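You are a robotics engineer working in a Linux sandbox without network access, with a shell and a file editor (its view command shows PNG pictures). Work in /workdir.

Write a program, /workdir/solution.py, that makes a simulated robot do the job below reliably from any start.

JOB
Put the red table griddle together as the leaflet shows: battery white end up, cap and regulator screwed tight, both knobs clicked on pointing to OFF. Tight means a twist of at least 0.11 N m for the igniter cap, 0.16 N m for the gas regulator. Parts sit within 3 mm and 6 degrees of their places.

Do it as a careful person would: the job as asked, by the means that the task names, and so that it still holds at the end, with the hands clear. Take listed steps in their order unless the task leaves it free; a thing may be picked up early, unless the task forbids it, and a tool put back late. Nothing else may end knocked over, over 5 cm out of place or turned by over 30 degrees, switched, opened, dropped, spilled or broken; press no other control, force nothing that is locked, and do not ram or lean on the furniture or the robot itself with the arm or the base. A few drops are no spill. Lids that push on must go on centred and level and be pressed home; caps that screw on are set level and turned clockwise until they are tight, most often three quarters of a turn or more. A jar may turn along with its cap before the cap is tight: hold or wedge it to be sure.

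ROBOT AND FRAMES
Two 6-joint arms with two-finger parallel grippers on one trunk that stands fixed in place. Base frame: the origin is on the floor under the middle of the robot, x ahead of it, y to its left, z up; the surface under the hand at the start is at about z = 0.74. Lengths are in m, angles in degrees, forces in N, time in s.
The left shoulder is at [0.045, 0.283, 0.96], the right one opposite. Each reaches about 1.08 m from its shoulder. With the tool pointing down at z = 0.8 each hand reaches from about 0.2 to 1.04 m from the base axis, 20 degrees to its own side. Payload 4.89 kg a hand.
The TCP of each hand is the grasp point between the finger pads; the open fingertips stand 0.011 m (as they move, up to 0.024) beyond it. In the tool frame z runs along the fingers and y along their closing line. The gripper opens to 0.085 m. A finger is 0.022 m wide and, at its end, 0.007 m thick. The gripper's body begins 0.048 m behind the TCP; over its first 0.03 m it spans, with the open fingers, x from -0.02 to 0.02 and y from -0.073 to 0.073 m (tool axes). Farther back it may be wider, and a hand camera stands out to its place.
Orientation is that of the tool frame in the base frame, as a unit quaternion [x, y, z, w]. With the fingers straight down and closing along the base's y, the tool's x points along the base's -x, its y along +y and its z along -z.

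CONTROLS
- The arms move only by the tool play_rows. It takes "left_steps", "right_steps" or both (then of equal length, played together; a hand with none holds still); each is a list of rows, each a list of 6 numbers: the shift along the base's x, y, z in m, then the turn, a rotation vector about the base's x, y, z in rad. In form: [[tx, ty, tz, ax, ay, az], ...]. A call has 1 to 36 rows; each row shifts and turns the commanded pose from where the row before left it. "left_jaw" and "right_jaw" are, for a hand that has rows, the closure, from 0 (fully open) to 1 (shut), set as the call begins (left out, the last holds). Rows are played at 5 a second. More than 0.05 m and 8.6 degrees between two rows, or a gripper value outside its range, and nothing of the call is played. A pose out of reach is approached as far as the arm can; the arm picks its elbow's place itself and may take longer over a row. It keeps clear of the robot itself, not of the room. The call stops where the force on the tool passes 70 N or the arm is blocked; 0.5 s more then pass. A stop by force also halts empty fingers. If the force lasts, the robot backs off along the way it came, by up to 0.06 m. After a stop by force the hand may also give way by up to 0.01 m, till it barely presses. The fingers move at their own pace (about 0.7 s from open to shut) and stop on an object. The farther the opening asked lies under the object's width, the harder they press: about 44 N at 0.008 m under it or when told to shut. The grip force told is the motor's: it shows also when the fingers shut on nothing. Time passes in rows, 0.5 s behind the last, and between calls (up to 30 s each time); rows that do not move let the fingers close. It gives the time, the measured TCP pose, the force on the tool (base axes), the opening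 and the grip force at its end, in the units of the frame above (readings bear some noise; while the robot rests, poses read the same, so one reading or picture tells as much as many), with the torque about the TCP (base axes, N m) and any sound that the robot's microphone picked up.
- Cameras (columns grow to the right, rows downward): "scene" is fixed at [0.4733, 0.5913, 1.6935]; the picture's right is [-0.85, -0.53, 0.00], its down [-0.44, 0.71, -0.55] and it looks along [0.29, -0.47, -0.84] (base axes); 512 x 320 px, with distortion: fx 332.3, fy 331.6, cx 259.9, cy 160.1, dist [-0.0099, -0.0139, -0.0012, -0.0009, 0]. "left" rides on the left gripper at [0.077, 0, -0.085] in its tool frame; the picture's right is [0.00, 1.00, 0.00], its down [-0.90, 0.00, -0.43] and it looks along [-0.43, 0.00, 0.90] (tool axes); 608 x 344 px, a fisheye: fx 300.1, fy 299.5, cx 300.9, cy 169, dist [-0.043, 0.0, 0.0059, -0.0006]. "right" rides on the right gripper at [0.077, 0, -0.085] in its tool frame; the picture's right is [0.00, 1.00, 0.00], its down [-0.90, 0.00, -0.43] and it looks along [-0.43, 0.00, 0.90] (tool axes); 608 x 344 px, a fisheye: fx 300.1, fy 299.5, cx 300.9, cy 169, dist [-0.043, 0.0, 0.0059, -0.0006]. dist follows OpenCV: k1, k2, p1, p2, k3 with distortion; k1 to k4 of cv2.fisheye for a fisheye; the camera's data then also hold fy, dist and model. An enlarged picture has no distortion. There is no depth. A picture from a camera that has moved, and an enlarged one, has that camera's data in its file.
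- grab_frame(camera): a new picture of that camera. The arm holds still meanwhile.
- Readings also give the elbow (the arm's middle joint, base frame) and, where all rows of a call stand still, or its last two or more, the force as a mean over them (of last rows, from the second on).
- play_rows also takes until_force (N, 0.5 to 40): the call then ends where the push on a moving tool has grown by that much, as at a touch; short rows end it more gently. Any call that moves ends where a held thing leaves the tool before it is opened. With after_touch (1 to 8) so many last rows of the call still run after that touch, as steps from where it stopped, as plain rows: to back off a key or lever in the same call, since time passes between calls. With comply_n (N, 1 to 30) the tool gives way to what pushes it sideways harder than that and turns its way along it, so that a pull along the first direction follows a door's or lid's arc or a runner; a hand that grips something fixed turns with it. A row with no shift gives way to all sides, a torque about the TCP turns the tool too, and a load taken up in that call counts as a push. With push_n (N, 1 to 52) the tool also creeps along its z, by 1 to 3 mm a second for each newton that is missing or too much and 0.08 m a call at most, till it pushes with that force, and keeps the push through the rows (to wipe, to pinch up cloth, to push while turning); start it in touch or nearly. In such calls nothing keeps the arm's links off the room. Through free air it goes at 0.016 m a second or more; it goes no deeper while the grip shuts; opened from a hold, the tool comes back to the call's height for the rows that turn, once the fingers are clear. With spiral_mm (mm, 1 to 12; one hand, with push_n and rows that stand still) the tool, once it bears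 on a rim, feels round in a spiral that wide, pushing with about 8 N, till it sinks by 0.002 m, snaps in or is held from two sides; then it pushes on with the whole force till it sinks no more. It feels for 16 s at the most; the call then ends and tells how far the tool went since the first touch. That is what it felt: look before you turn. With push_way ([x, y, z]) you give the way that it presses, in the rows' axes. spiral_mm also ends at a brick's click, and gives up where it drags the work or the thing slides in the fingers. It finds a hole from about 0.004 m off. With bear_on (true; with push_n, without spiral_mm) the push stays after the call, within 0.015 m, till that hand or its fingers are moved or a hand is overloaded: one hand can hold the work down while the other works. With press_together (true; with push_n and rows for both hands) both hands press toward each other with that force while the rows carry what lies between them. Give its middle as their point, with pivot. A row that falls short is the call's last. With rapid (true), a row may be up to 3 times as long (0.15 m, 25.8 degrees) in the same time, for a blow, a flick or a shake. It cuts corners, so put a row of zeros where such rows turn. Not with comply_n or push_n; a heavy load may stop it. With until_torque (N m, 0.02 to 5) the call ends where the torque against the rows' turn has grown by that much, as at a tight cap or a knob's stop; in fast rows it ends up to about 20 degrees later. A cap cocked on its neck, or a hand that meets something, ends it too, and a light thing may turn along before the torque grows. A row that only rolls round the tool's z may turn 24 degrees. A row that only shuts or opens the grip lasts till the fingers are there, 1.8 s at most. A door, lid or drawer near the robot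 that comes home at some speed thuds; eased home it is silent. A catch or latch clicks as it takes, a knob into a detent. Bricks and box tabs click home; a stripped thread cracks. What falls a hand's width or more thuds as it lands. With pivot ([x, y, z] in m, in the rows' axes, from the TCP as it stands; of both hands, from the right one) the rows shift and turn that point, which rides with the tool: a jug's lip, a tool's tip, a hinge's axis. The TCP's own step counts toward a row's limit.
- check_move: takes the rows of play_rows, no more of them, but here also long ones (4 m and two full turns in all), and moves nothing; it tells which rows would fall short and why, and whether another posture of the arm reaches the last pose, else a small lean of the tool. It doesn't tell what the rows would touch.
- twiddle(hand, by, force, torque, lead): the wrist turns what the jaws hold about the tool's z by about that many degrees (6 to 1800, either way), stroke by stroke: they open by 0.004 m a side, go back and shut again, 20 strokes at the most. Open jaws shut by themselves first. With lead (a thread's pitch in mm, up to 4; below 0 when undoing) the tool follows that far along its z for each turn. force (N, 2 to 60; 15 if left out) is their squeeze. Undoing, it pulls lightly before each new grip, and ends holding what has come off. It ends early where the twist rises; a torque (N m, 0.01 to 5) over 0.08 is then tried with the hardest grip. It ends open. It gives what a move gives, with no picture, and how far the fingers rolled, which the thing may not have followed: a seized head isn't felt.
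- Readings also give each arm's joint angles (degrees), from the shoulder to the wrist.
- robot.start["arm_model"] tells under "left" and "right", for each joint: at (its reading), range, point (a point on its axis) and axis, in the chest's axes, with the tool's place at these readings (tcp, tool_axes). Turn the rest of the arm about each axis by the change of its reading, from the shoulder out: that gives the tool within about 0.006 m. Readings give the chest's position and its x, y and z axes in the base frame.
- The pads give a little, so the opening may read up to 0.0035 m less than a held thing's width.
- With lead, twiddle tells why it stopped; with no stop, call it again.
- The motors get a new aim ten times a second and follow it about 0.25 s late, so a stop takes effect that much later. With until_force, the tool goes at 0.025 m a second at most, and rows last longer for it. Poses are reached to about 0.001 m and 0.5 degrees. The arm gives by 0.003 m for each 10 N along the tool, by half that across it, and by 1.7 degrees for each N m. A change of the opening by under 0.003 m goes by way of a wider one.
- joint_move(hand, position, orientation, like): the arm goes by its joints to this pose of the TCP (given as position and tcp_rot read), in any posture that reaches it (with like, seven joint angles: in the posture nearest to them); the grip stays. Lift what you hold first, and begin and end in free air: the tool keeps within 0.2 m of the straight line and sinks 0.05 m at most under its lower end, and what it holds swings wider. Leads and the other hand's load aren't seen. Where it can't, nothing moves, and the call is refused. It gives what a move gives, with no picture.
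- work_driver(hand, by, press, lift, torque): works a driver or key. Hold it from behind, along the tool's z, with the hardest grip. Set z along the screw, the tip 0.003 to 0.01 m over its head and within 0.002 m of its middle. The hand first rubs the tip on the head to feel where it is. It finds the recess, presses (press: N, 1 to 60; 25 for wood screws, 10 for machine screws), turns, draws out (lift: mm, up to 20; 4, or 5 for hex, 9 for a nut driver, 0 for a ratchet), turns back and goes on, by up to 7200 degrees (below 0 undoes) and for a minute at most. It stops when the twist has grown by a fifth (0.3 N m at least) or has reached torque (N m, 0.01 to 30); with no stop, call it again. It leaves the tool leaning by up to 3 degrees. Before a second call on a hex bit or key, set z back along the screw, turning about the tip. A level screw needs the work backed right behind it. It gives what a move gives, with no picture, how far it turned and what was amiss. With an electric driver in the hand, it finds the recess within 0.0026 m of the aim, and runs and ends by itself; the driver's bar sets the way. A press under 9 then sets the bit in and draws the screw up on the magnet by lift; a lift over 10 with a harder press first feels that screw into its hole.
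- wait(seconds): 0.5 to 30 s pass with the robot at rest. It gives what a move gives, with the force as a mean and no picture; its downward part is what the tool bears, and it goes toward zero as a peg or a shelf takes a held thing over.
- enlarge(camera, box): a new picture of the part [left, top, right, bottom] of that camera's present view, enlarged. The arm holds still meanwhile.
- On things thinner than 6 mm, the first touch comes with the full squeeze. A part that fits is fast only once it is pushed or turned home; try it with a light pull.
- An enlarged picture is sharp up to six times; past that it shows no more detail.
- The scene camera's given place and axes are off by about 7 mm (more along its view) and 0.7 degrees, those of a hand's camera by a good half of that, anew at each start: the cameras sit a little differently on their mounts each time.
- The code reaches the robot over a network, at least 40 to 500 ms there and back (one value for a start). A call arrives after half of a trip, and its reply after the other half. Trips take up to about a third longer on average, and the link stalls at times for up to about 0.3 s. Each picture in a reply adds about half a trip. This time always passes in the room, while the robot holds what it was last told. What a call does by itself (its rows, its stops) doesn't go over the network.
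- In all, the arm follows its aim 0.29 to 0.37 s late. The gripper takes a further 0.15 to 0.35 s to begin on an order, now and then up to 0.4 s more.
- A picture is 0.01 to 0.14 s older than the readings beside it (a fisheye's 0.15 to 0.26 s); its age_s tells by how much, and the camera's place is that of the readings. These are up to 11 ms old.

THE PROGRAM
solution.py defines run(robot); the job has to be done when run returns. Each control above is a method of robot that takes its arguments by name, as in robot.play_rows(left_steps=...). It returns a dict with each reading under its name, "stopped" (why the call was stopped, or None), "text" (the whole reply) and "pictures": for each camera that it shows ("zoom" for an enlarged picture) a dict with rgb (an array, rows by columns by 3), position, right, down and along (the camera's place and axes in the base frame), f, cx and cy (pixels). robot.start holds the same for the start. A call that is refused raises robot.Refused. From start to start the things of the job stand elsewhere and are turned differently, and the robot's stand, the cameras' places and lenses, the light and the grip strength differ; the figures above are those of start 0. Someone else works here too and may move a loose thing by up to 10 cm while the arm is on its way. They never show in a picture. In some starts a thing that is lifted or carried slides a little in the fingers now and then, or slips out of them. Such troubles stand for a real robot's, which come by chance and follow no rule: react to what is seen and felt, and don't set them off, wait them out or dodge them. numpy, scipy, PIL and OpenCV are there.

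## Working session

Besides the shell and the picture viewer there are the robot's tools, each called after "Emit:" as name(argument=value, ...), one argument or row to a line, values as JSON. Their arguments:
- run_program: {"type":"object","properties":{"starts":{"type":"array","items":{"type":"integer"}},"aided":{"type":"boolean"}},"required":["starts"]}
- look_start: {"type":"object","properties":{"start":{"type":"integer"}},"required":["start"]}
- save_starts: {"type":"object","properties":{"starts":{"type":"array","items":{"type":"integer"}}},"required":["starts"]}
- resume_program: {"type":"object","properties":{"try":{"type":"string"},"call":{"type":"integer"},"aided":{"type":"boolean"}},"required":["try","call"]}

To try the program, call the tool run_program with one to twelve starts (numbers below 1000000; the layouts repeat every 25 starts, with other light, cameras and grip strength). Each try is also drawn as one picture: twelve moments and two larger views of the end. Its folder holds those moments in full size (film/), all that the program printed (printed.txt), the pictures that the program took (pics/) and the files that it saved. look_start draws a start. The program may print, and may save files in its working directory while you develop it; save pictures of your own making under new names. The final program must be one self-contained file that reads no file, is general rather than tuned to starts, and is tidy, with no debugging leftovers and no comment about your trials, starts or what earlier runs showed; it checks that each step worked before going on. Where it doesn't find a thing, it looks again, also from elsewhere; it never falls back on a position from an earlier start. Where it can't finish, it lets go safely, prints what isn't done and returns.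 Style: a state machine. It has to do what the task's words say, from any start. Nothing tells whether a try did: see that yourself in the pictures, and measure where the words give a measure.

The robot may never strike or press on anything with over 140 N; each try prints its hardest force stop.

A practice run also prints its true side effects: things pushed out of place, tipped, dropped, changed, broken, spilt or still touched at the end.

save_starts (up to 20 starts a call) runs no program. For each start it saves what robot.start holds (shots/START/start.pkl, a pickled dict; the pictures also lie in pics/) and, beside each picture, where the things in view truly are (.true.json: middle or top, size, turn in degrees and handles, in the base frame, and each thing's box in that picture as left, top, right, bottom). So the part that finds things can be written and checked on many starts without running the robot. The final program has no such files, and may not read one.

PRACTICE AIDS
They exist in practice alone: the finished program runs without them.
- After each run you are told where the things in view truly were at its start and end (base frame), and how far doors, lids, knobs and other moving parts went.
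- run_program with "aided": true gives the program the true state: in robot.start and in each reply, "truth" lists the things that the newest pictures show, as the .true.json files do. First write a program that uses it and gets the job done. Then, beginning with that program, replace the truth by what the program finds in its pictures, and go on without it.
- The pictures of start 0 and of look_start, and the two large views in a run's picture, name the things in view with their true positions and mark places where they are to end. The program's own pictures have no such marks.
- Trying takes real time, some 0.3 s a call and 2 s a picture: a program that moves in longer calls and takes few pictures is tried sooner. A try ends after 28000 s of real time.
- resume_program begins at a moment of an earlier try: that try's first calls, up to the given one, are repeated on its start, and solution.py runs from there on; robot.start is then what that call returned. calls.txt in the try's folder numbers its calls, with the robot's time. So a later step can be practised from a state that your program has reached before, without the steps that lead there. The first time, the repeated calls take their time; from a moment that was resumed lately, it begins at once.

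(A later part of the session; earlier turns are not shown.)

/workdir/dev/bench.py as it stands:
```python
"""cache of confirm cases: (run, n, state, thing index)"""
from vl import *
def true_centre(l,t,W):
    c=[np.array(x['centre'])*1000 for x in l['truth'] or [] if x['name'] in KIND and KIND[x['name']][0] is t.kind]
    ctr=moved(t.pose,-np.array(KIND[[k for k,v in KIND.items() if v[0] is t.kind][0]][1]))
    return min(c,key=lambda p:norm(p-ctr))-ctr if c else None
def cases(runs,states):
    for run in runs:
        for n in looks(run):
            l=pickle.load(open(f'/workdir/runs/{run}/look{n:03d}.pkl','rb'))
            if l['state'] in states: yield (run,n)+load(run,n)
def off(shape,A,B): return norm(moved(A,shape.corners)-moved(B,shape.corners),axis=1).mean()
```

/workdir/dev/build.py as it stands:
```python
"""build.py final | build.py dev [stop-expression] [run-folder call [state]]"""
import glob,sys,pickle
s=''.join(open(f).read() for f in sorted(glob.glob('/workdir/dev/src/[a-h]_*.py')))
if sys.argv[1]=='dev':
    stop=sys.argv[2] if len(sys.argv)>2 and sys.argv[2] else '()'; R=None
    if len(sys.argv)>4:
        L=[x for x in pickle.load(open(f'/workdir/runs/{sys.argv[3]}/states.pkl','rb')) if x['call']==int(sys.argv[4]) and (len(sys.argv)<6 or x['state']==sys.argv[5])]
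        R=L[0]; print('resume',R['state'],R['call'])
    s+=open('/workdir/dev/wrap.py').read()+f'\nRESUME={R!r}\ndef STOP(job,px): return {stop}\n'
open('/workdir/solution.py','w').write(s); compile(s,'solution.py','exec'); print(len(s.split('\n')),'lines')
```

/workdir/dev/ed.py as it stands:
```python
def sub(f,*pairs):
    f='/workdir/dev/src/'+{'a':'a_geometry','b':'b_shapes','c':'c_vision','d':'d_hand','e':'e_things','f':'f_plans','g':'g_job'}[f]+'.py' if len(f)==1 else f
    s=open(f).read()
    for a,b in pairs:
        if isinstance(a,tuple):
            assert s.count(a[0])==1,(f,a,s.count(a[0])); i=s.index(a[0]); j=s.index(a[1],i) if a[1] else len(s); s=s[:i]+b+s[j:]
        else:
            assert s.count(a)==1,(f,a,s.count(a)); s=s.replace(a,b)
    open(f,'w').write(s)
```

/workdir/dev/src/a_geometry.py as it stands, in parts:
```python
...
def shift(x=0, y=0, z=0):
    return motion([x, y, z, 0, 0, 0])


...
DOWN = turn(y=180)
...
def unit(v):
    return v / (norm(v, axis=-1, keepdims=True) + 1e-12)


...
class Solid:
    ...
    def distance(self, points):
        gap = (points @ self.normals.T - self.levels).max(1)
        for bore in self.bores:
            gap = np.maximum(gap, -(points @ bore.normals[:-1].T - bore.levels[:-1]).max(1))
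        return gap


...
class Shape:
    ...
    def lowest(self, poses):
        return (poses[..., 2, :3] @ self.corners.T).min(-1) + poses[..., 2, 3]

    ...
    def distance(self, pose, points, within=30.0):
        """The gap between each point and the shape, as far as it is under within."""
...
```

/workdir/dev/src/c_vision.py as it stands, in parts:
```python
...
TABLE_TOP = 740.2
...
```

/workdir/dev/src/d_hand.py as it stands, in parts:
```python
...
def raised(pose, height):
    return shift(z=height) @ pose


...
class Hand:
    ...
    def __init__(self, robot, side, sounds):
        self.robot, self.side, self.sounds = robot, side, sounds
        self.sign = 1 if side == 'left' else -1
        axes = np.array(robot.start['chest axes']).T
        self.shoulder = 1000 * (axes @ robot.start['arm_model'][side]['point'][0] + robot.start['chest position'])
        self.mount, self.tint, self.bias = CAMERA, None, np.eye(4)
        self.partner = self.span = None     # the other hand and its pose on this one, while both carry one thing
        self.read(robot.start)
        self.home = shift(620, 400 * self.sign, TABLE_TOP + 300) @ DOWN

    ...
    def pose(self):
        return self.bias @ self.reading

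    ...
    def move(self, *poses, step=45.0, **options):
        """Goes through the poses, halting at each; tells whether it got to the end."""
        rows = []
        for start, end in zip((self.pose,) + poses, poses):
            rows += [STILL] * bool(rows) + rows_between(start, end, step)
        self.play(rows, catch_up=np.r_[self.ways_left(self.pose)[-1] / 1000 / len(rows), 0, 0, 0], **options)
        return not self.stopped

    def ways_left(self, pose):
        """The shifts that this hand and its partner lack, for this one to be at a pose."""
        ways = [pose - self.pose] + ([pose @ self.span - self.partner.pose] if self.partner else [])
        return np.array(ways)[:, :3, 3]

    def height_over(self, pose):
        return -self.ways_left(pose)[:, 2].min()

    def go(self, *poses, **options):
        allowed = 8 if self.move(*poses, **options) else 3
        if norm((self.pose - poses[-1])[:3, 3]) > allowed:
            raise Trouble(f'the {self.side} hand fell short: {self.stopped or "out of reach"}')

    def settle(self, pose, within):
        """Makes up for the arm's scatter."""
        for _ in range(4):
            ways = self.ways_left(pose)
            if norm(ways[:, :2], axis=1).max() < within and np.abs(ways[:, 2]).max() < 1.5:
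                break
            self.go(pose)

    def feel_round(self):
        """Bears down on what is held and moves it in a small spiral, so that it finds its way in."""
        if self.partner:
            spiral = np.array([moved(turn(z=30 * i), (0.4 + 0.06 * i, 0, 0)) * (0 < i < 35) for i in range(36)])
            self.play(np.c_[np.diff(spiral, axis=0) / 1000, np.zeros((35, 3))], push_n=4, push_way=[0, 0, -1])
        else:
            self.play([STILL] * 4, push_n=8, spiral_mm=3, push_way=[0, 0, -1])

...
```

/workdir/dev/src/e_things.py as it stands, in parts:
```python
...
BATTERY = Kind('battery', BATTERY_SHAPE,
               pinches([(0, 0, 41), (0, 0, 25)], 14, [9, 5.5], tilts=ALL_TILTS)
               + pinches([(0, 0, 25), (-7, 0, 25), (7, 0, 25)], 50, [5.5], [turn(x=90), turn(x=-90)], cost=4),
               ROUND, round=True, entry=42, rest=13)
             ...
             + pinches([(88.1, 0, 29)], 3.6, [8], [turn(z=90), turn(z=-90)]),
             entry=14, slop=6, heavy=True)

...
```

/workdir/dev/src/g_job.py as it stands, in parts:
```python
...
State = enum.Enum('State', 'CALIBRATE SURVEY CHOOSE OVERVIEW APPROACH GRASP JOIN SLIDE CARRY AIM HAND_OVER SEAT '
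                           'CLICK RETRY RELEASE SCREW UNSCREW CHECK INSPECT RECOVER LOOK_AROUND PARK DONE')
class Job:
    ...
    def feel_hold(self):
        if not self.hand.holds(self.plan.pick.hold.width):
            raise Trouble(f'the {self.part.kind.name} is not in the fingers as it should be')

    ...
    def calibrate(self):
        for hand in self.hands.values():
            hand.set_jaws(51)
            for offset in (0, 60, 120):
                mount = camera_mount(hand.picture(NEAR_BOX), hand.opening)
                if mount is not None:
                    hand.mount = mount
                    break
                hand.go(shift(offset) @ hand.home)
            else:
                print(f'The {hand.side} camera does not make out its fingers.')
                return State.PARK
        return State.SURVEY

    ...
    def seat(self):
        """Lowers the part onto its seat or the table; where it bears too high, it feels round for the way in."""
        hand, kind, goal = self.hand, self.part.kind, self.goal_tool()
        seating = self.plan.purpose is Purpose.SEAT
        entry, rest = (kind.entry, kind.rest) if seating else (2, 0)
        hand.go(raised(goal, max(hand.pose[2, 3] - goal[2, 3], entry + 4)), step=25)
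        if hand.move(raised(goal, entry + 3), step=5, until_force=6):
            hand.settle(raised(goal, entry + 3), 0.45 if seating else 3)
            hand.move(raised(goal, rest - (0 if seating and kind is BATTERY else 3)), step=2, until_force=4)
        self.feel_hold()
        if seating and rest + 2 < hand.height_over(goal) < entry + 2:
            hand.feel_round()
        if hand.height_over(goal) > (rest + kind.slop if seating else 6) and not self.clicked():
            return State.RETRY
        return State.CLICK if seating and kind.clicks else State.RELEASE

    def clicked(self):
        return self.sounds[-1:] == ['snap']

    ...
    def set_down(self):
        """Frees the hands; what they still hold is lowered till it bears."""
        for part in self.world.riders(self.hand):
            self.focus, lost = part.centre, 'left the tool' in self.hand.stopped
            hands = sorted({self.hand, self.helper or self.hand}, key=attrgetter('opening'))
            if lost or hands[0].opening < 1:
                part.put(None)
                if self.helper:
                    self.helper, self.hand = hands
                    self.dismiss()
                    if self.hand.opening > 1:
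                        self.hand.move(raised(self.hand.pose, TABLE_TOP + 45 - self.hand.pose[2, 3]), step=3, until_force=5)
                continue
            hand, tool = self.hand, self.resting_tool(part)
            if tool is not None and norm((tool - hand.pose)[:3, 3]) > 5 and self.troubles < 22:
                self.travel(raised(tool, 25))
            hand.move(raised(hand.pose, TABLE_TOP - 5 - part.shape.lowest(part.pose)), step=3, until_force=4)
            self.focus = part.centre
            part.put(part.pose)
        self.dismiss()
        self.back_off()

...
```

View /workdir/start0/pics/000_scene.png

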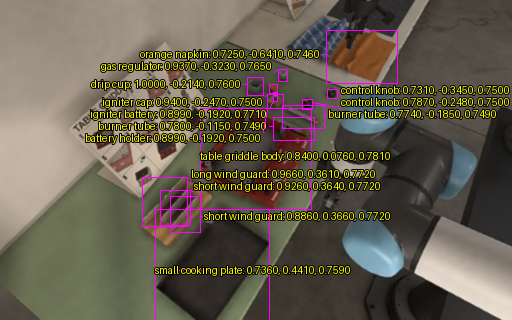

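```bash
cd /workdir/dev; cat > /tmp/e1.py <<'EOF'
import sys; sys.path.insert(0,'/workdir/dev')
from ed import sub
sub('d',
("shift(620, 400 * self.sign, TABLE_TOP + 300) @ DOWN","shift(540, 560 * self.sign, TABLE_TOP + 300) @ DOWN"),
(('''        """The shifts that this hand and its partner lack''','''    def height_over'''),
'''        """The shifts that this hand and its partner lack, for this one to be at a pose; they keep their distance."""
        ways = [(pose - self.pose)[:3, 3]]
        if self.partner:
            way, along = (pose @ self.span - self.partner.pose)[:3, 3], unit((self.partner.pose - self.pose)[:3, 3])
            ways.append(way + (ways[0] - way) @ along * along)
        return np.array(ways)

'''))
sub('e',("entry=14, slop=6, heavy=True","entry=16, slop=6, heavy=True"))
sub('g',
('''            hand.move(raised(goal, rest - (0 if seating and kind is BATTERY else 3)), step=2, until_force=4)
        self.feel_hold()
        if seating and rest + 2 < hand.height_over(goal) < entry + 2:
            hand.feel_round()
''','''            hand.move(raised(goal, rest - (0 if seating and kind is BATTERY else 3)), step=2, until_force=4)
        self.feel_hold()
        if seating and rest + (kind.slop if kind.heavy else 2) < hand.height_over(goal) < entry + (5 if kind.heavy else 2):
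            hand.feel_round()
'''),
("TABLE_TOP - 5 - part.shape.lowest(part.pose)), step=3, until_force=4)","TABLE_TOP - 5 - part.shape.lowest(part.pose)), step=3, until_force=7)"),
("hand.go(shift(offset) @ hand.home)","hand.go(shift(80 + offset, -160 * hand.sign) @ hand.home)"))
EOF
python /tmp/e1.py; python build.py dev "list(State.__members__) if job.troubles>7 else ()"; cat t11.py | head -40; cat t14.py | head -30
```

```text
2159 lines
"""offline: survey + plans for each part"""
from vl import *
def _st(s): return f"{s.hand.side[0]} w{s.hold.width}+{s.spare} c{s.cost:.1f} lean{angle(-s.tool[:3,2],UP):.0f} hd{heading(s.tool):.0f}"
def _pl(p): return 'none' if p is None else f"{p.purpose.name} [{_st(p.pick)}] -> [{_st(p.put)}]"+(' then '+_pl(p.then) if p.then else '')
if __name__=='__main__':
  for run in sys.argv[1:]:
    L=[load(run,n,True) for n in looks(run)[:5]]; Wo=L[-1][2]
    W=World(); views={'left':[],'right':[]}
    for l,v,*_ in L: views[l['hand']].append(v); W.add_table(v)
    t0=time.time(); out=[]
    for t in W.loose():
        t1=time.time(); m,T=W.seek(t,views.values())
        if m>.76: W.place(t,T)
        d=min([norm(moved(P,sh.centre)-moved(T,t.shape.centre)) for _,sh,P in truth_things([x for l in L for x in l[0]['truth']]) if sh is t.shape],default=-1) if T is not None else -1
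        out.append(f"{t.kind.name.split()[-1]} {m:.2f}/{d:.1f}")
    W.note_clutter(views['left']+views['right']); pickle.dump(([(t.local,t.home) for t in W.things],W.table,W.clutter),open(f'/tmp/world_{run}.pkl','wb'))
    print(run,len(W.clutter),f'{time.time()-t0:.0f}s',' '.join(out),flush=True)
"""all single-view confirms in nominal looks: list odd ones"""
from bench import *
import collections
S=collections.defaultdict(list)
for run,n,l,v,W,h,p in cases(sys.argv[1:],['AIM','APPROACH','GRASP','CHECK','SLIDE']):
    h.bias=v.tool@inv(h.reading); st=l['state']; todo=[]
    if p.pose is None: continue
    if st=='AIM': todo=[(W.body,RESTING,None),(p,PINCHED,h.pose[:3,:3])]
    elif st=='CHECK': todo=[(W.body,RESTING,None),(p,RIDING,None)]
    elif st=='SLIDE': continue
    else: todo=([(p.base,RESTING,None)] if p.base and st=='APPROACH' else [])+[(p,RIDING if p.base else RESTING,None)]
    for t,sp,ax in todo:
        m,T=W.confirm(t,[v],sp) if ax is None else W.confirm_held(t,[v]); e=true_centre(l,t,W); d=moved(T,t.shape.centre)-t.centre
        S[st,t.kind.name.split()[-1]].append(m)
        if m<.62 or (e is not None and norm(d-e)>4.2) or off(t.shape,T,t.pose)>5 and t.kind.same is not ROUND: print(run[:3],run[9:],n,st,t.kind.name.split()[-1],f'{m:.2f}',d.round(1),round(norm(rotvec(T@inv(t.pose)))),'true',None if e is None else e.round(),flush=True)
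        t.put(T,t.base)
print(' | '.join(f"{a[:4]} {b} {np.median(x):.2f}/{min(x):.2f}" for (a,b),x in sorted(S.items())))
```

```bash
cd /workdir/dev; cat > /tmp/e1.py <<'EOF'
import sys; sys.path.insert(0,'/workdir/dev')
from ed import sub
sub('g',
(("        entry, rest = (kind.entry, kind.rest) if seating else (2, 0)","        return State.CLICK if seating"),
'''        entry, rest, slop = (kind.entry, kind.rest, kind.slop) if seating else (2, 0, 6)
        hand.go(raised(goal, max(hand.pose[2, 3] - goal[2, 3], entry + 4)), step=25)
        if hand.move(raised(goal, entry + 3), step=5, until_force=6):
            hand.settle(raised(goal, entry + 3), 0.45 if seating else 3)
            hand.move(raised(goal, rest - (0 if seating and kind is BATTERY else 3)), step=2, until_force=4)
            self.feel_hold()
            if seating and hand.height_over(goal) > rest + slop:
                hand.feel_round()
        self.feel_hold()
        if hand.height_over(goal) > rest + slop and not self.clicked():
            return State.RETRY
'''))
EOF
python /tmp/e1.py; python build.py dev "list(State.__members__) if job.troubles>7 else ()"
export OMP_NUM_THREADS=1; ls ../runs | tr '\n' ' '; (python t11.py $(ls ../runs | grep '^025\|^022') > /tmp/t11.out 2>&1 &)
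```

```text
2160 lines
002_start1 003_start0 004_start0 005_start0 006_start0 007_start0 008_start0 009_start0 010_start0 011_start0 012_start0 012_start1 012_start10 012_start11 012_start2 012_start3 012_start4 012_start5 012_start6 012_start7 012_start8 012_start9 013_start0 014_start0 014_start1 014_start2 014_start3 015_start0 015_start1 015_start2 015_start3 016_start0 016_start1 016_start2 016_start3 016_start4 016_start5 016_start6 016_start7 017_start25 017_start27 017_start29 017_start31 017_start33 017_start34 017_start35 017_start36 018_start0 019_start2 020_start2 021_start2 022_start0 022_start1 022_start2 022_start3 023_start4 023_start5 023_start6 023_start7 024_start4 025_start10 025_start11 025_start27 025_start28 025_start4 025_start5 025_start8 025_start9 
```

Emit:
run_program(
  starts=[50,51,52,53,55,58,59,61],
  aided=true,
)

```text
start 50: the program ran to its end; ended at 930 s after 331 calls; force stops 0; side effects: none; picture: runs/026_start50/film.png
truly, at the start (base frame, m): table griddle body middle [0.84, 0.076, 0.781], turned -87.0 degrees; burner tube middle [0.78, -0.115, 0.749], turned -90.0 degrees; burner tube middle [0.774, -0.185, 0.749], turned -92.0 degrees; igniter battery middle [0.899, -0.192, 0.771], turned -94.0 degrees; short wind guard middle [0.886, 0.366, 0.772], turned -93.0 degrees; short wind guard middle [0.926, 0.364, 0.772], turned -93.0 degrees; long wind guard middle [0.966, 0.361, 0.772], turned -93.0 degrees; drip cup middle [1.0, -0.214, 0.76], turned -90.0 degrees; small cooking plate middle [0.736, 0.441, 0.759], turned -93.0 degrees; control knob middle [0.787, -0.248, 0.75], turned -86.0 degrees; control knob middle [0.731, -0.345, 0.75], turned -88.0 degrees; igniter cap middle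 [0.94, -0.247, 0.75], turned -98.0 degrees; gas regulator middle [0.937, -0.323, 0.765], turned -85.0 degrees
truly, at the end (base frame, m): table griddle body middle [0.8, 0.075, 0.781], turned -87.0 degrees; burner tube middle [0.808, 0.137, 0.783], turned -87.0 degrees; burner tube middle [0.815, 0.015, 0.783], turned -87.0 degrees; igniter battery middle [0.673, 0.179, 0.781], turned -78.0 degrees; short wind guard middle [0.805, 0.223, 0.811], turned 4.0 degrees; short wind guard middle [0.82, -0.069, 0.8], turned 3.0 degrees; long wind guard middle [0.906, 0.115, 0.8], turned -87.0 degrees; drip cup middle [0.933, -0.02, 0.786], turned -87.0 degrees; small cooking plate middle [0.822, 0.076, 0.827], turned -87.0 degrees; control knob middle [0.676, 0.112, 0.798], turned -88.0 degrees; control knob middle [0.681, 0.026, 0.798], turned -87.0 degrees; igniter cap middle [0.673, 0.179, 0.798], turned -103.0 degrees; gas regulator middle [0.685, -0.041, 0.815], turned -85.0 degrees; orange napkin middle [0.725, -0.641, 0.746]; folded grey t-shirt middle [0.443, 0.774, 0.771], turned 1.0 degrees; folded grey t-shirt middle [0.439, 0.783, 0.75], turned -1.0 degrees
The griddle is put together.
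clock 929.5 calls 331 cpu 287

start 51: the program ran to its end; ended at 1476 s after 426 calls; force stops 0; side effects: tg knob1 is still touched; picture: runs/026_start51/film.png
truly, at the start (base frame, m): table griddle body middle [0.856, 0.089, 0.781], turned -92.0 degrees; burner tube middle [0.738, -0.109, 0.749], turned -94.0 degrees; burner tube middle [0.695, -0.167, 0.749], turned -89.0 degrees; igniter battery middle [0.89, -0.148, 0.771], turned -122.0 degrees; short wind guard middle [0.92, 0.394, 0.772], turned -81.0 degrees; short wind guard middle [0.959, 0.401, 0.772], turned -81.0 degrees; long wind guard middle [0.999, 0.407, 0.772], turned -81.0 degrees; drip cup middle [0.909, -0.303, 0.76], turned -84.0 degrees; small cooking plate middle [0.752, 0.426, 0.759], turned -89.0 degrees; control knob middle [0.747, -0.235, 0.75], turned -56.0 degrees; control knob middle [0.715, -0.314, 0.75], turned -154.0 degrees; igniter cap middle [0.864, -0.237, 0.75], turned -62.0 degrees; gas regulator middle [0.843, -0.34, 0.765], turned -73.0 degrees
truly, at the end (base frame, m): table griddle body middle [0.829, 0.088, 0.781], turned -92.0 degrees; burner tube middle [0.843, 0.147, 0.783], turned -92.0 degrees; burner tube middle [0.838, 0.027, 0.783], turned -92.0 degrees; short wind guard middle [0.92, 0.394, 0.772], turned -81.0 degrees; short wind guard middle [0.959, 0.401, 0.772], turned -81.0 degrees; long wind guard middle [0.999, 0.407, 0.772], turned -81.0 degrees; drip cup middle [0.909, -0.303, 0.76], turned -84.0 degrees; small cooking plate middle [0.752, 0.426, 0.759], turned -89.0 degrees; control knob middle [0.71, 0.135, 0.798], turned -93.0 degrees; control knob middle [0.711, 0.136, 0.828], turned -92.0 degrees; igniter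 cap middle [0.713, 0.202, 0.798], turned -97.0 degrees; gas regulator middle [0.704, -0.017, 0.815], turned -71.0 degrees; battery holder middle [0.89, -0.148, 0.75], turned -122.0 degrees; folded grey t-shirt middle [0.443, 0.774, 0.771], turned 1.0 degrees; guard block middle [0.959, 0.401, 0.75], turned -81.0 degrees; folded grey t-shirt middle [0.439, 0.783, 0.75], turned -1.0 degrees
# 31 GRASP: the fingers met something on their way to the burner tube
# 173 INSPECT: the knob does not sit in its place
# 252 RETRY: the knob does not go home
# 288 RETRY: the knob does not go home
# 322 RETRY: the knob does not go home
# 356 RETRY: the knob does not go home
# 391 RETRY: the knob does not go home
# 426 RETRY: the knob does not go home
STOP at RECOVER 426
Not done: knob, knob, long guard, short guard, short guard, drip cup, cooking plate
clock 1475.5 calls 426 cpu 906

start 52: the program ran to its end; ended at 1181 s after 411 calls; force stops 0; side effects: none; picture: runs/026_start52/film.png
truly, at the start (base frame, m): table griddle body middle [0.875, 0.084, 0.781], turned -88.0 degrees; burner tube middle [0.774, -0.122, 0.749], turned -94.0 degrees; burner tube middle [0.69, -0.175, 0.749], turned -90.0 degrees; igniter battery middle [0.929, -0.148, 0.771], turned -93.0 degrees; short wind guard middle [0.93, 0.368, 0.772], turned -80.0 degrees; short wind guard middle [0.969, 0.375, 0.772], turned -80.0 degrees; long wind guard middle [1.009, 0.382, 0.772], turned -80.0 degrees; drip cup middle [1.016, -0.238, 0.76], turned -59.0 degrees; small cooking plate middle [0.743, 0.463, 0.759], turned -92.0 degrees; control knob middle [0.751, -0.23, 0.75], turned -48.0 degrees; control knob middle [0.676, -0.288, 0.75], turned -137.0 degrees; igniter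 cap middle [0.91, -0.228, 0.75], turned -88.0 degrees; gas regulator middle [0.847, -0.359, 0.765], turned -89.0 degrees
truly, at the end (base frame, m): table griddle body middle [0.796, 0.082, 0.781], turned -89.0 degrees; burner tube middle [0.807, 0.144, 0.783], turned -89.0 degrees; burner tube middle [0.809, 0.024, 0.783], turned -89.0 degrees; short wind guard middle [0.805, 0.229, 0.8], turned 1.0 degrees; short wind guard middle [0.81, -0.062, 0.8], turned 1.0 degrees; long wind guard middle [0.902, 0.119, 0.8], turned -89.0 degrees; drip cup middle [0.927, -0.018, 0.786], turned -89.0 degrees; small cooking plate middle [0.82, 0.083, 0.827], turned -89.0 degrees; control knob middle [0.676, 0.037, 0.798], turned -89.0 degrees; control knob middle [0.674, 0.123, 0.798], turned -89.0 degrees; igniter cap middle [0.673, 0.19, 0.798], turned -118.0 degrees; gas regulator middle [0.677, -0.03, 0.815], turned -87.0 degrees; orange napkin middle [0.725, -0.64, 0.746]; folded grey t-shirt middle [0.443, 0.775, 0.771], turned 1.0 degrees; folded grey t-shirt middle [0.438, 0.783, 0.75], turned -1.0 degrees
# 51 GRASP: the fingers met something on their way to the burner tube
# 162 CARRY: the right hand fell short: stopped in row 16 (right hand): the held thing left the tool; the commanded pose is now the measured one
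# 353 RETRY: the cooking plate does not go home
The griddle is put together.
clock 1180.6 calls 411 cpu 355

start 53: the program ran to its end; ended at 871 s after 332 calls; force stops 0; side effects: none; picture: runs/026_start53/film.png
truly, at the start (base frame, m): table griddle body middle [0.859, 0.101, 0.781], turned -87.0 degrees; burner tube middle [0.727, -0.089, 0.749], turned -87.0 degrees; burner tube middle [0.72, -0.152, 0.749], turned -93.0 degrees; igniter battery middle [0.901, -0.153, 0.771], turned -66.0 degrees; short wind guard middle [0.938, 0.428, 0.772], turned -96.0 degrees; short wind guard middle [0.978, 0.424, 0.772], turned -96.0 degrees; long wind guard middle [1.018, 0.42, 0.772], turned -96.0 degrees; drip cup middle [1.023, -0.165, 0.76], turned -100.0 degrees; small cooking plate middle [0.735, 0.428, 0.759], turned -97.0 degrees; control knob middle [0.693, -0.213, 0.75], turned -56.0 degrees; control knob middle [0.774, -0.351, 0.75], turned -113.0 degrees; igniter cap middle [0.758, -0.267, 0.75], turned -115.0 degrees; gas regulator middle [0.867, -0.345, 0.765], turned -95.0 degrees; battery holder middle [0.901, -0.153, 0.75], turned -66.0 degrees
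truly, at the end (base frame, m): table griddle body middle [0.795, 0.098, 0.781], turned -87.0 degrees; burner tube middle [0.81, 0.04, 0.783], turned -87.0 degrees; burner tube middle [0.805, 0.16, 0.783], turned -87.0 degrees; short wind guard middle [0.799, 0.245, 0.8], turned 3.0 degrees; short wind guard middle [0.815, -0.046, 0.8], turned 3.0 degrees; long wind guard middle [0.9, 0.14, 0.8], turned -87.0 degrees; drip cup middle [0.93, 0.004, 0.786], turned -87.0 degrees; small cooking plate middle [0.817, 0.1, 0.827], turned -87.0 degrees; control knob middle [0.672, 0.135, 0.798], turned -86.0 degrees; control knob middle [0.676, 0.049, 0.798], turned -87.0 degrees; igniter cap middle [0.668, 0.202, 0.798], turned -139.0 degrees; gas regulator middle [0.68, -0.018, 0.815], turned -79.0 degrees; orange napkin middle [0.725, -0.641, 0.746]; folded grey t-shirt middle [0.443, 0.774, 0.771], turned 1.0 degrees; folded grey t-shirt middle [0.439, 0.783, 0.75], turned -1.0 degrees
# 119 CARRY: the right hand fell short: stopped in row 13 (right hand): the held thing left the tool; the commanded pose is now the measured one
The griddle is put together.
clock 871.3 calls 332 cpu 264

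start 55: the program ran to its end; ended at 878 s after 296 calls; force stops 0; side effects: none; picture: runs/026_start55/film.png
truly, at the start (base frame, m): table griddle body middle [0.799, 0.093, 0.781], turned -91.0 degrees; burner tube middle [0.763, -0.118, 0.749], turned -89.0 degrees; burner tube middle [0.758, -0.171, 0.749], turned -89.0 degrees; igniter battery middle [0.907, -0.186, 0.771], turned -94.0 degrees; short wind guard middle [0.922, 0.412, 0.772], turned -102.0 degrees; short wind guard middle [0.961, 0.403, 0.772], turned -102.0 degrees; long wind guard middle [1.0, 0.394, 0.772], turned -102.0 degrees; drip cup middle [0.999, -0.168, 0.76], turned -73.0 degrees; small cooking plate middle [0.74, 0.437, 0.759], turned -92.0 degrees; control knob middle [0.755, -0.239, 0.75], turned -38.0 degrees; control knob middle [0.643, -0.23, 0.75], turned -110.0 degrees; igniter cap middle [0.848, -0.24, 0.75], turned -113.0 degrees; gas regulator middle [0.862, -0.324, 0.765], turned -107.0 degrees
truly, at the end (base frame, m): table griddle body middle [0.799, 0.092, 0.781], turned -91.0 degrees; burner tube middle [0.811, 0.152, 0.783], turned -90.0 degrees; burner tube middle [0.81, 0.032, 0.783], turned -91.0 degrees; igniter battery middle [0.679, 0.203, 0.781], turned -78.0 degrees; short wind guard middle [0.812, 0.238, 0.8], turned -1.0 degrees; short wind guard middle [0.809, -0.053, 0.8], turned -1.0 degrees; long wind guard middle [0.907, 0.126, 0.8], turned 89.0 degrees; drip cup middle [0.927, -0.012, 0.786], turned -91.0 degrees; small cooking plate middle [0.821, 0.092, 0.827], turned -91.0 degrees; control knob middle [0.677, 0.051, 0.798], turned -91.0 degrees; control knob middle [0.678, 0.137, 0.798], turned -91.0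 degrees; igniter cap middle [0.679, 0.204, 0.798], turned -148.0 degrees; gas regulator middle [0.676, -0.016, 0.815], turned -162.0 degrees; folded grey t-shirt middle [0.443, 0.775, 0.771], turned 1.0 degrees; orange napkin middle [0.725, -0.64, 0.746]; folded grey t-shirt middle [0.438, 0.783, 0.75], turned -1.0 degrees
# 244 APPROACH: the cooking plate is not where it was
The griddle is put together.
clock 878.4 calls 296 cpu 299

start 58: the program ran to its end; ended at 946 s after 329 calls; force stops 0; side effects: none; picture: runs/026_start58/film.png
truly, at the start (base frame, m): table griddle body middle [0.791, 0.079, 0.781], turned -96.0 degrees; burner tube middle [0.756, -0.119, 0.749], turned -92.0 degrees; burner tube middle [0.775, -0.177, 0.749], turned -84.0 degrees; igniter battery middle [0.92, -0.18, 0.771], turned -89.0 degrees; short wind guard middle [0.927, 0.394, 0.772], turned -82.0 degrees; short wind guard middle [0.966, 0.399, 0.772], turned -82.0 degrees; long wind guard middle [1.006, 0.404, 0.772], turned -82.0 degrees; drip cup middle [0.983, -0.261, 0.76], turned -102.0 degrees; small cooking plate middle [0.722, 0.449, 0.759], turned -96.0 degrees; control knob middle [0.649, -0.255, 0.75], turned -40.0 degrees; control knob middle [0.761, -0.344, 0.75], turned -143.0 degrees; igniter cap middle [0.775, -0.276, 0.75], turned -70.0 degrees; gas regulator middle [0.867, -0.307, 0.765], turned -89.0 degrees; battery holder middle [0.92, -0.18, 0.75], turned -89.0 degrees
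truly, at the end (base frame, m): table griddle body middle [0.78, 0.082, 0.781], turned -96.0 degrees; burner tube middle [0.799, 0.14, 0.783], turned -97.0 degrees; burner tube middle [0.786, 0.022, 0.783], turned -96.0 degrees; igniter battery middle [0.671, 0.203, 0.781], turned -92.0 degrees; short wind guard middle [0.808, 0.225, 0.8], turned -6.0 degrees; short wind guard middle [0.777, -0.065, 0.8], turned -6.0 degrees; long wind guard middle [0.891, 0.106, 0.8], turned -96.0 degrees; drip cup middle [0.897, -0.033, 0.786], turned -96.0 degrees; small cooking plate middle [0.803, 0.078, 0.827], turned -96.0 degrees; control knob middle [0.665, 0.137, 0.798], turned -96.0 degrees; control knob middle [0.656, 0.052, 0.798], turned -96.0 degrees; igniter cap middle [0.672, 0.204, 0.798], turned -101.0 degrees; gas regulator middle [0.649, -0.015, 0.815], turned -95.0 degrees; orange napkin middle [0.725, -0.641, 0.746]; folded grey t-shirt middle [0.443, 0.774, 0.771], turned 1.0 degrees; folded grey t-shirt middle [0.439, 0.783, 0.75], turned -1.0 degrees
# 185 APPROACH: no way to take the long guard
The griddle is put together.
clock 946.4 calls 329 cpu 264

start 59: the program ran to its end; ended at 891 s after 303 calls; force stops 0; side effects: none; picture: runs/026_start59/film.png
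truly, at the start (base frame, m): table griddle body middle [0.8, 0.104, 0.781], turned -92.0 degrees; burner tube middle [0.788, -0.109, 0.749], turned -88.0 degrees; burner tube middle [0.799, -0.16, 0.749], turned -87.0 degrees; igniter battery middle [0.935, -0.112, 0.771], turned -100.0 degrees; short wind guard middle [0.882, 0.432, 0.772], turned -81.0 degrees; short wind guard middle [0.922, 0.438, 0.772], turned -81.0 degrees; long wind guard middle [0.961, 0.445, 0.772], turned -81.0 degrees; drip cup middle [0.937, -0.237, 0.76], turned -105.0 degrees; small cooking plate middle [0.727, 0.443, 0.759], turned -93.0 degrees; control knob middle [0.663, -0.201, 0.75], turned -60.0 degrees; control knob middle [0.662, -0.267, 0.75], turned -148.0 degrees; igniter cap middle [0.836, -0.285, 0.75], turned -89.0 degrees; gas regulator middle [0.87, -0.355, 0.765], turned -118.0 degrees
truly, at the end (base frame, m): table griddle body middle [0.786, 0.105, 0.781], turned -92.0 degrees; burner tube middle [0.796, 0.044, 0.783], turned -92.0 degrees; burner tube middle [0.799, 0.164, 0.783], turned -92.0 degrees; short wind guard middle [0.803, 0.251, 0.8], turned -2.0 degrees; short wind guard middle [0.791, -0.041, 0.8], turned -2.0 degrees; long wind guard middle [0.895, 0.136, 0.8], turned -92.0 degrees; drip cup middle [0.912, -0.003, 0.786], turned -93.0 degrees; small cooking plate middle [0.808, 0.105, 0.827], turned -92.0 degrees; control knob middle [0.663, 0.067, 0.798], turned -92.0 degrees; control knob middle [0.667, 0.152, 0.798], turned -92.0 degrees; igniter cap middle [0.669, 0.219, 0.798], turned -122.0 degrees; gas regulator middle [0.66, 0.0, 0.815], turned -115.0 degrees; orange napkin middle [0.725, -0.641, 0.746]; folded grey t-shirt middle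 [0.443, 0.774, 0.771], turned 1.0 degrees; folded grey t-shirt middle [0.439, 0.783, 0.75], turned -1.0 degrees
# 195 CARRY: the left hand fell short: stopped in row 7 (left hand): the held thing left the tool; the commanded pose is now the measured one
The griddle is put together.
clock 891.1 calls 303 cpu 255

start 61: the program ran to its end; ended at 1074 s after 343 calls; force stops 0; side effects: none; picture: runs/026_start61/film.png
truly, at the start (base frame, m): table griddle body middle [0.812, 0.082, 0.781], turned -91.0 degrees; burner tube middle [0.712, -0.123, 0.749], turned -95.0 degrees; burner tube middle [0.755, -0.181, 0.749], turned -88.0 degrees; igniter battery middle [0.915, -0.128, 0.771], turned -85.0 degrees; short wind guard middle [0.926, 0.385, 0.772], turned -95.0 degrees; short wind guard middle [0.966, 0.381, 0.772], turned -95.0 degrees; long wind guard middle [1.005, 0.377, 0.772], turned -95.0 degrees; drip cup middle [0.995, -0.27, 0.76], turned -54.0 degrees; small cooking plate middle [0.728, 0.454, 0.759], turned -85.0 degrees; control knob middle [0.734, -0.248, 0.75], turned -45.0 degrees; control knob middle [0.888, -0.302, 0.75], turned -91.0 degrees; igniter cap middle [0.792, -0.27, 0.75], turned -105.0 degrees; gas regulator middle [0.818, -0.331, 0.765], turned -89.0 degrees
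truly, at the end (base frame, m): table griddle body middle [0.792, 0.084, 0.781], turned -91.0 degrees; burner tube middle [0.804, 0.144, 0.783], turned -91.0 degrees; burner tube middle [0.804, 0.025, 0.783], turned -90.0 degrees; igniter battery middle [0.673, 0.195, 0.781], turned -87.0 degrees; short wind guard middle [0.805, 0.231, 0.8], turned -1.0 degrees; short wind guard middle [0.803, -0.062, 0.8], turned -1.0 degrees; long wind guard middle [0.9, 0.119, 0.8], turned -90.0 degrees; drip cup middle [1.064, -0.294, 0.76], turned -54.0 degrees; small cooking plate middle [0.728, 0.454, 0.759], turned -85.0 degrees; control knob middle [0.672, 0.128, 0.798], turned -90.0 degrees; control knob middle [0.671, 0.042, 0.798], turned -91.0 degrees; igniter cap middle [0.672, 0.195, 0.798], turned -143.0 degrees; gas regulator middle [0.67, -0.025, 0.815], turned -89.0 degrees; battery holder middle [0.915, -0.128, 0.75], turned -85.0 degrees; leaflet middle [1.127, 0.002, 0.873], turned -85.0 degrees; folded grey t-shirt middle [0.443, 0.774, 0.771], turned 1.0 degrees
# 136 INSPECT: the knob does not sit in its place
# 166 INSPECT: the knob does not sit in its place
# 306 APPROACH: the drip cup is not where it was
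# 315 APPROACH: the right hand fell short: out of reach
# 322 LOOK_AROUND: the right hand fell short: out of reach
# 327 LOOK_AROUND: the right hand fell short: out of reach
# 334 LOOK_AROUND: the right hand fell short: out of reach
# 343 APPROACH: the right hand fell short: out of reach
STOP at RECOVER 343
Not done: drip cup, cooking plate
clock 1074.0 calls 343 cpu 370
```

```bash
cd /workdir/dev; cat /tmp/t11.out | cut -c1-260; grep -n "^[A-Z]" ../runs/026_start50/log.txt | grep -n "guard" | tail -30 | cut -d: -f3- | tr '\n' ';'
```

```text
022_start0 1431 91s body 0.86/1.1 plate 0.93/0.3 block 0.92/1.3 holder 0.95/1.3 cap 0.95/1.3 tube 0.92/1.0 tube 0.92/1.5 knob 0.89/1.0 knob 0.88/1.6 regulator 0.91/1.3 cup 0.83/1.9
022_start1 1416 365s body 0.83/1.0 plate 0.94/1.6 block 0.93/1.0 holder 0.91/1.4 cap 0.96/0.6 tube 0.92/1.2 tube 0.87/0.4 knob 0.87/0.9 knob 0.84/1.4 regulator 0.91/1.0 cup 0.92/2.1
022_start2 1090 258s body 0.82/1.5 plate 0.85/1.2 block 0.93/1.2 holder 0.93/1.7 cap 0.96/1.3 tube 0.89/0.6 tube 0.87/3.7 knob 0.88/3.2 knob 0.70/0.7 regulator 0.82/1.6 cup 0.82/1.5
022_start3 887 132s body 0.86/1.8 plate 0.92/1.5 block 0.96/0.8 holder 0.95/2.0 cap 0.98/1.6 tube 0.94/0.8 tube 0.92/0.8 knob 0.88/1.0 knob 0.85/1.9 regulator 0.88/1.8 cup 0.84/1.6
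025_start10 1356 120s body 0.87/1.3 plate 0.83/1.1 block 0.90/1.6 holder 0.93/1.3 cap 0.97/2.0 tube 0.92/3.0 tube 0.87/1.3 knob 0.85/1.3 knob 0.83/1.1 regulator 0.84/1.4 cup 0.78/3.8
025_start11 1446 93s body 0.81/2.9 plate 0.82/0.9 block 0.89/0.3 holder 0.83/2.5 cap 0.84/2.2 tube 0.87/3.7 tube 0.81/0.8 knob 0.76/2.3 knob 0.69/1.3 regulator 0.76/2.3 cup 0.79/2.6
025_start27 1177 91s body 0.81/0.6 plate 0.83/3.6 block 0.86/3.2 holder 0.88/1.0 cap 0.93/2.7 tube 0.91/4.1 tube 0.83/1.1 knob 0.82/1.4 knob 0.73/2.5 regulator 0.66/2.3 cup 0.79/3.0
025_start28 1374 106s body 0.83/2.0 plate 0.85/1.8 block 0.89/1.0 holder 0.91/1.6 cap 0.97/1.9 tube 0.89/1.5 tube 0.87/2.3 knob 0.87/2.0 knob 0.82/1.4 regulator 0.89/1.5 cup 0.81/1.4
025_start4 1103 95s body 0.89/1.2 plate 0.94/1.9 block 0.91/1.4 holder 0.91/1.8 cap 0.96/1.6 tube 0.89/0.8 tube 0.85/1.1 knob 0.82/0.8 knob 0.79/0.9 regulator 0.90/1.5 cup 0.89/1.9
025_start5 984 106s body 0.84/3.8 plate 0.85/0.8 block 0.88/1.9 holder 0.86/2.8 cap 0.91/1.8 tube 0.91/2.5 tube 0.77/4.2 knob 0.84/3.9 knob 0.71/4.1 regulator 0.74/2.5 cup 0.80/2.6
025_start8 1697 140s body 0.85/1.0 plate 0.87/2.3 block 0.92/0.7 holder 0.89/2.0 cap 0.94/1.9 tube 0.90/1.1 tube 0.82/1.6 knob 0.84/2.2 knob 0.74/1.5 regulator 0.81/1.5 cup 0.86/2.5
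025_start9 1608 213s body 0.86/1.5 plate 0.94/1.4 block 0.93/1.7 holder 0.93/2.9 cap 0.97/1.9 tube 0.92/2.0 tube 0.91/1.1 knob 0.86/2.4 knob 0.84/2.9 regulator 0.84/2.2 cup 0.90/2.9
APPROACH #190 long guard ;APPROACH #192 long guard ;GRASP #192 long guard ;CARRY #196 long guard ;AIM #197 long guard ;SEAT #198 long guard ;RELEASE #205 long guard ;CHECK #208 long guard ;CHOOSE #209 long guard ;APPROACH #209 short guard ;APPROACH #211 short guard ;GRASP #211 short guard ;CARRY #216 short guard ;AIM #217 short guard ;SEAT #218 short guard ;RELEASE #225 short guard ;CHECK #228 short guard ;CHOOSE #229 short guard ;APPROACH #229 short guard ;APPROACH #231 short guard ;GRASP #231 short guard ;CARRY #235 short guard ;AIM #236 short guard ;SEAT #237 short guard ;RETRY #245 short guard ;AIM #246 short guard ;SEAT #247 short guard ;RELEASE #251 short guard ;CHECK #254 short guard ;CHOOSE #255 short guard ;
```

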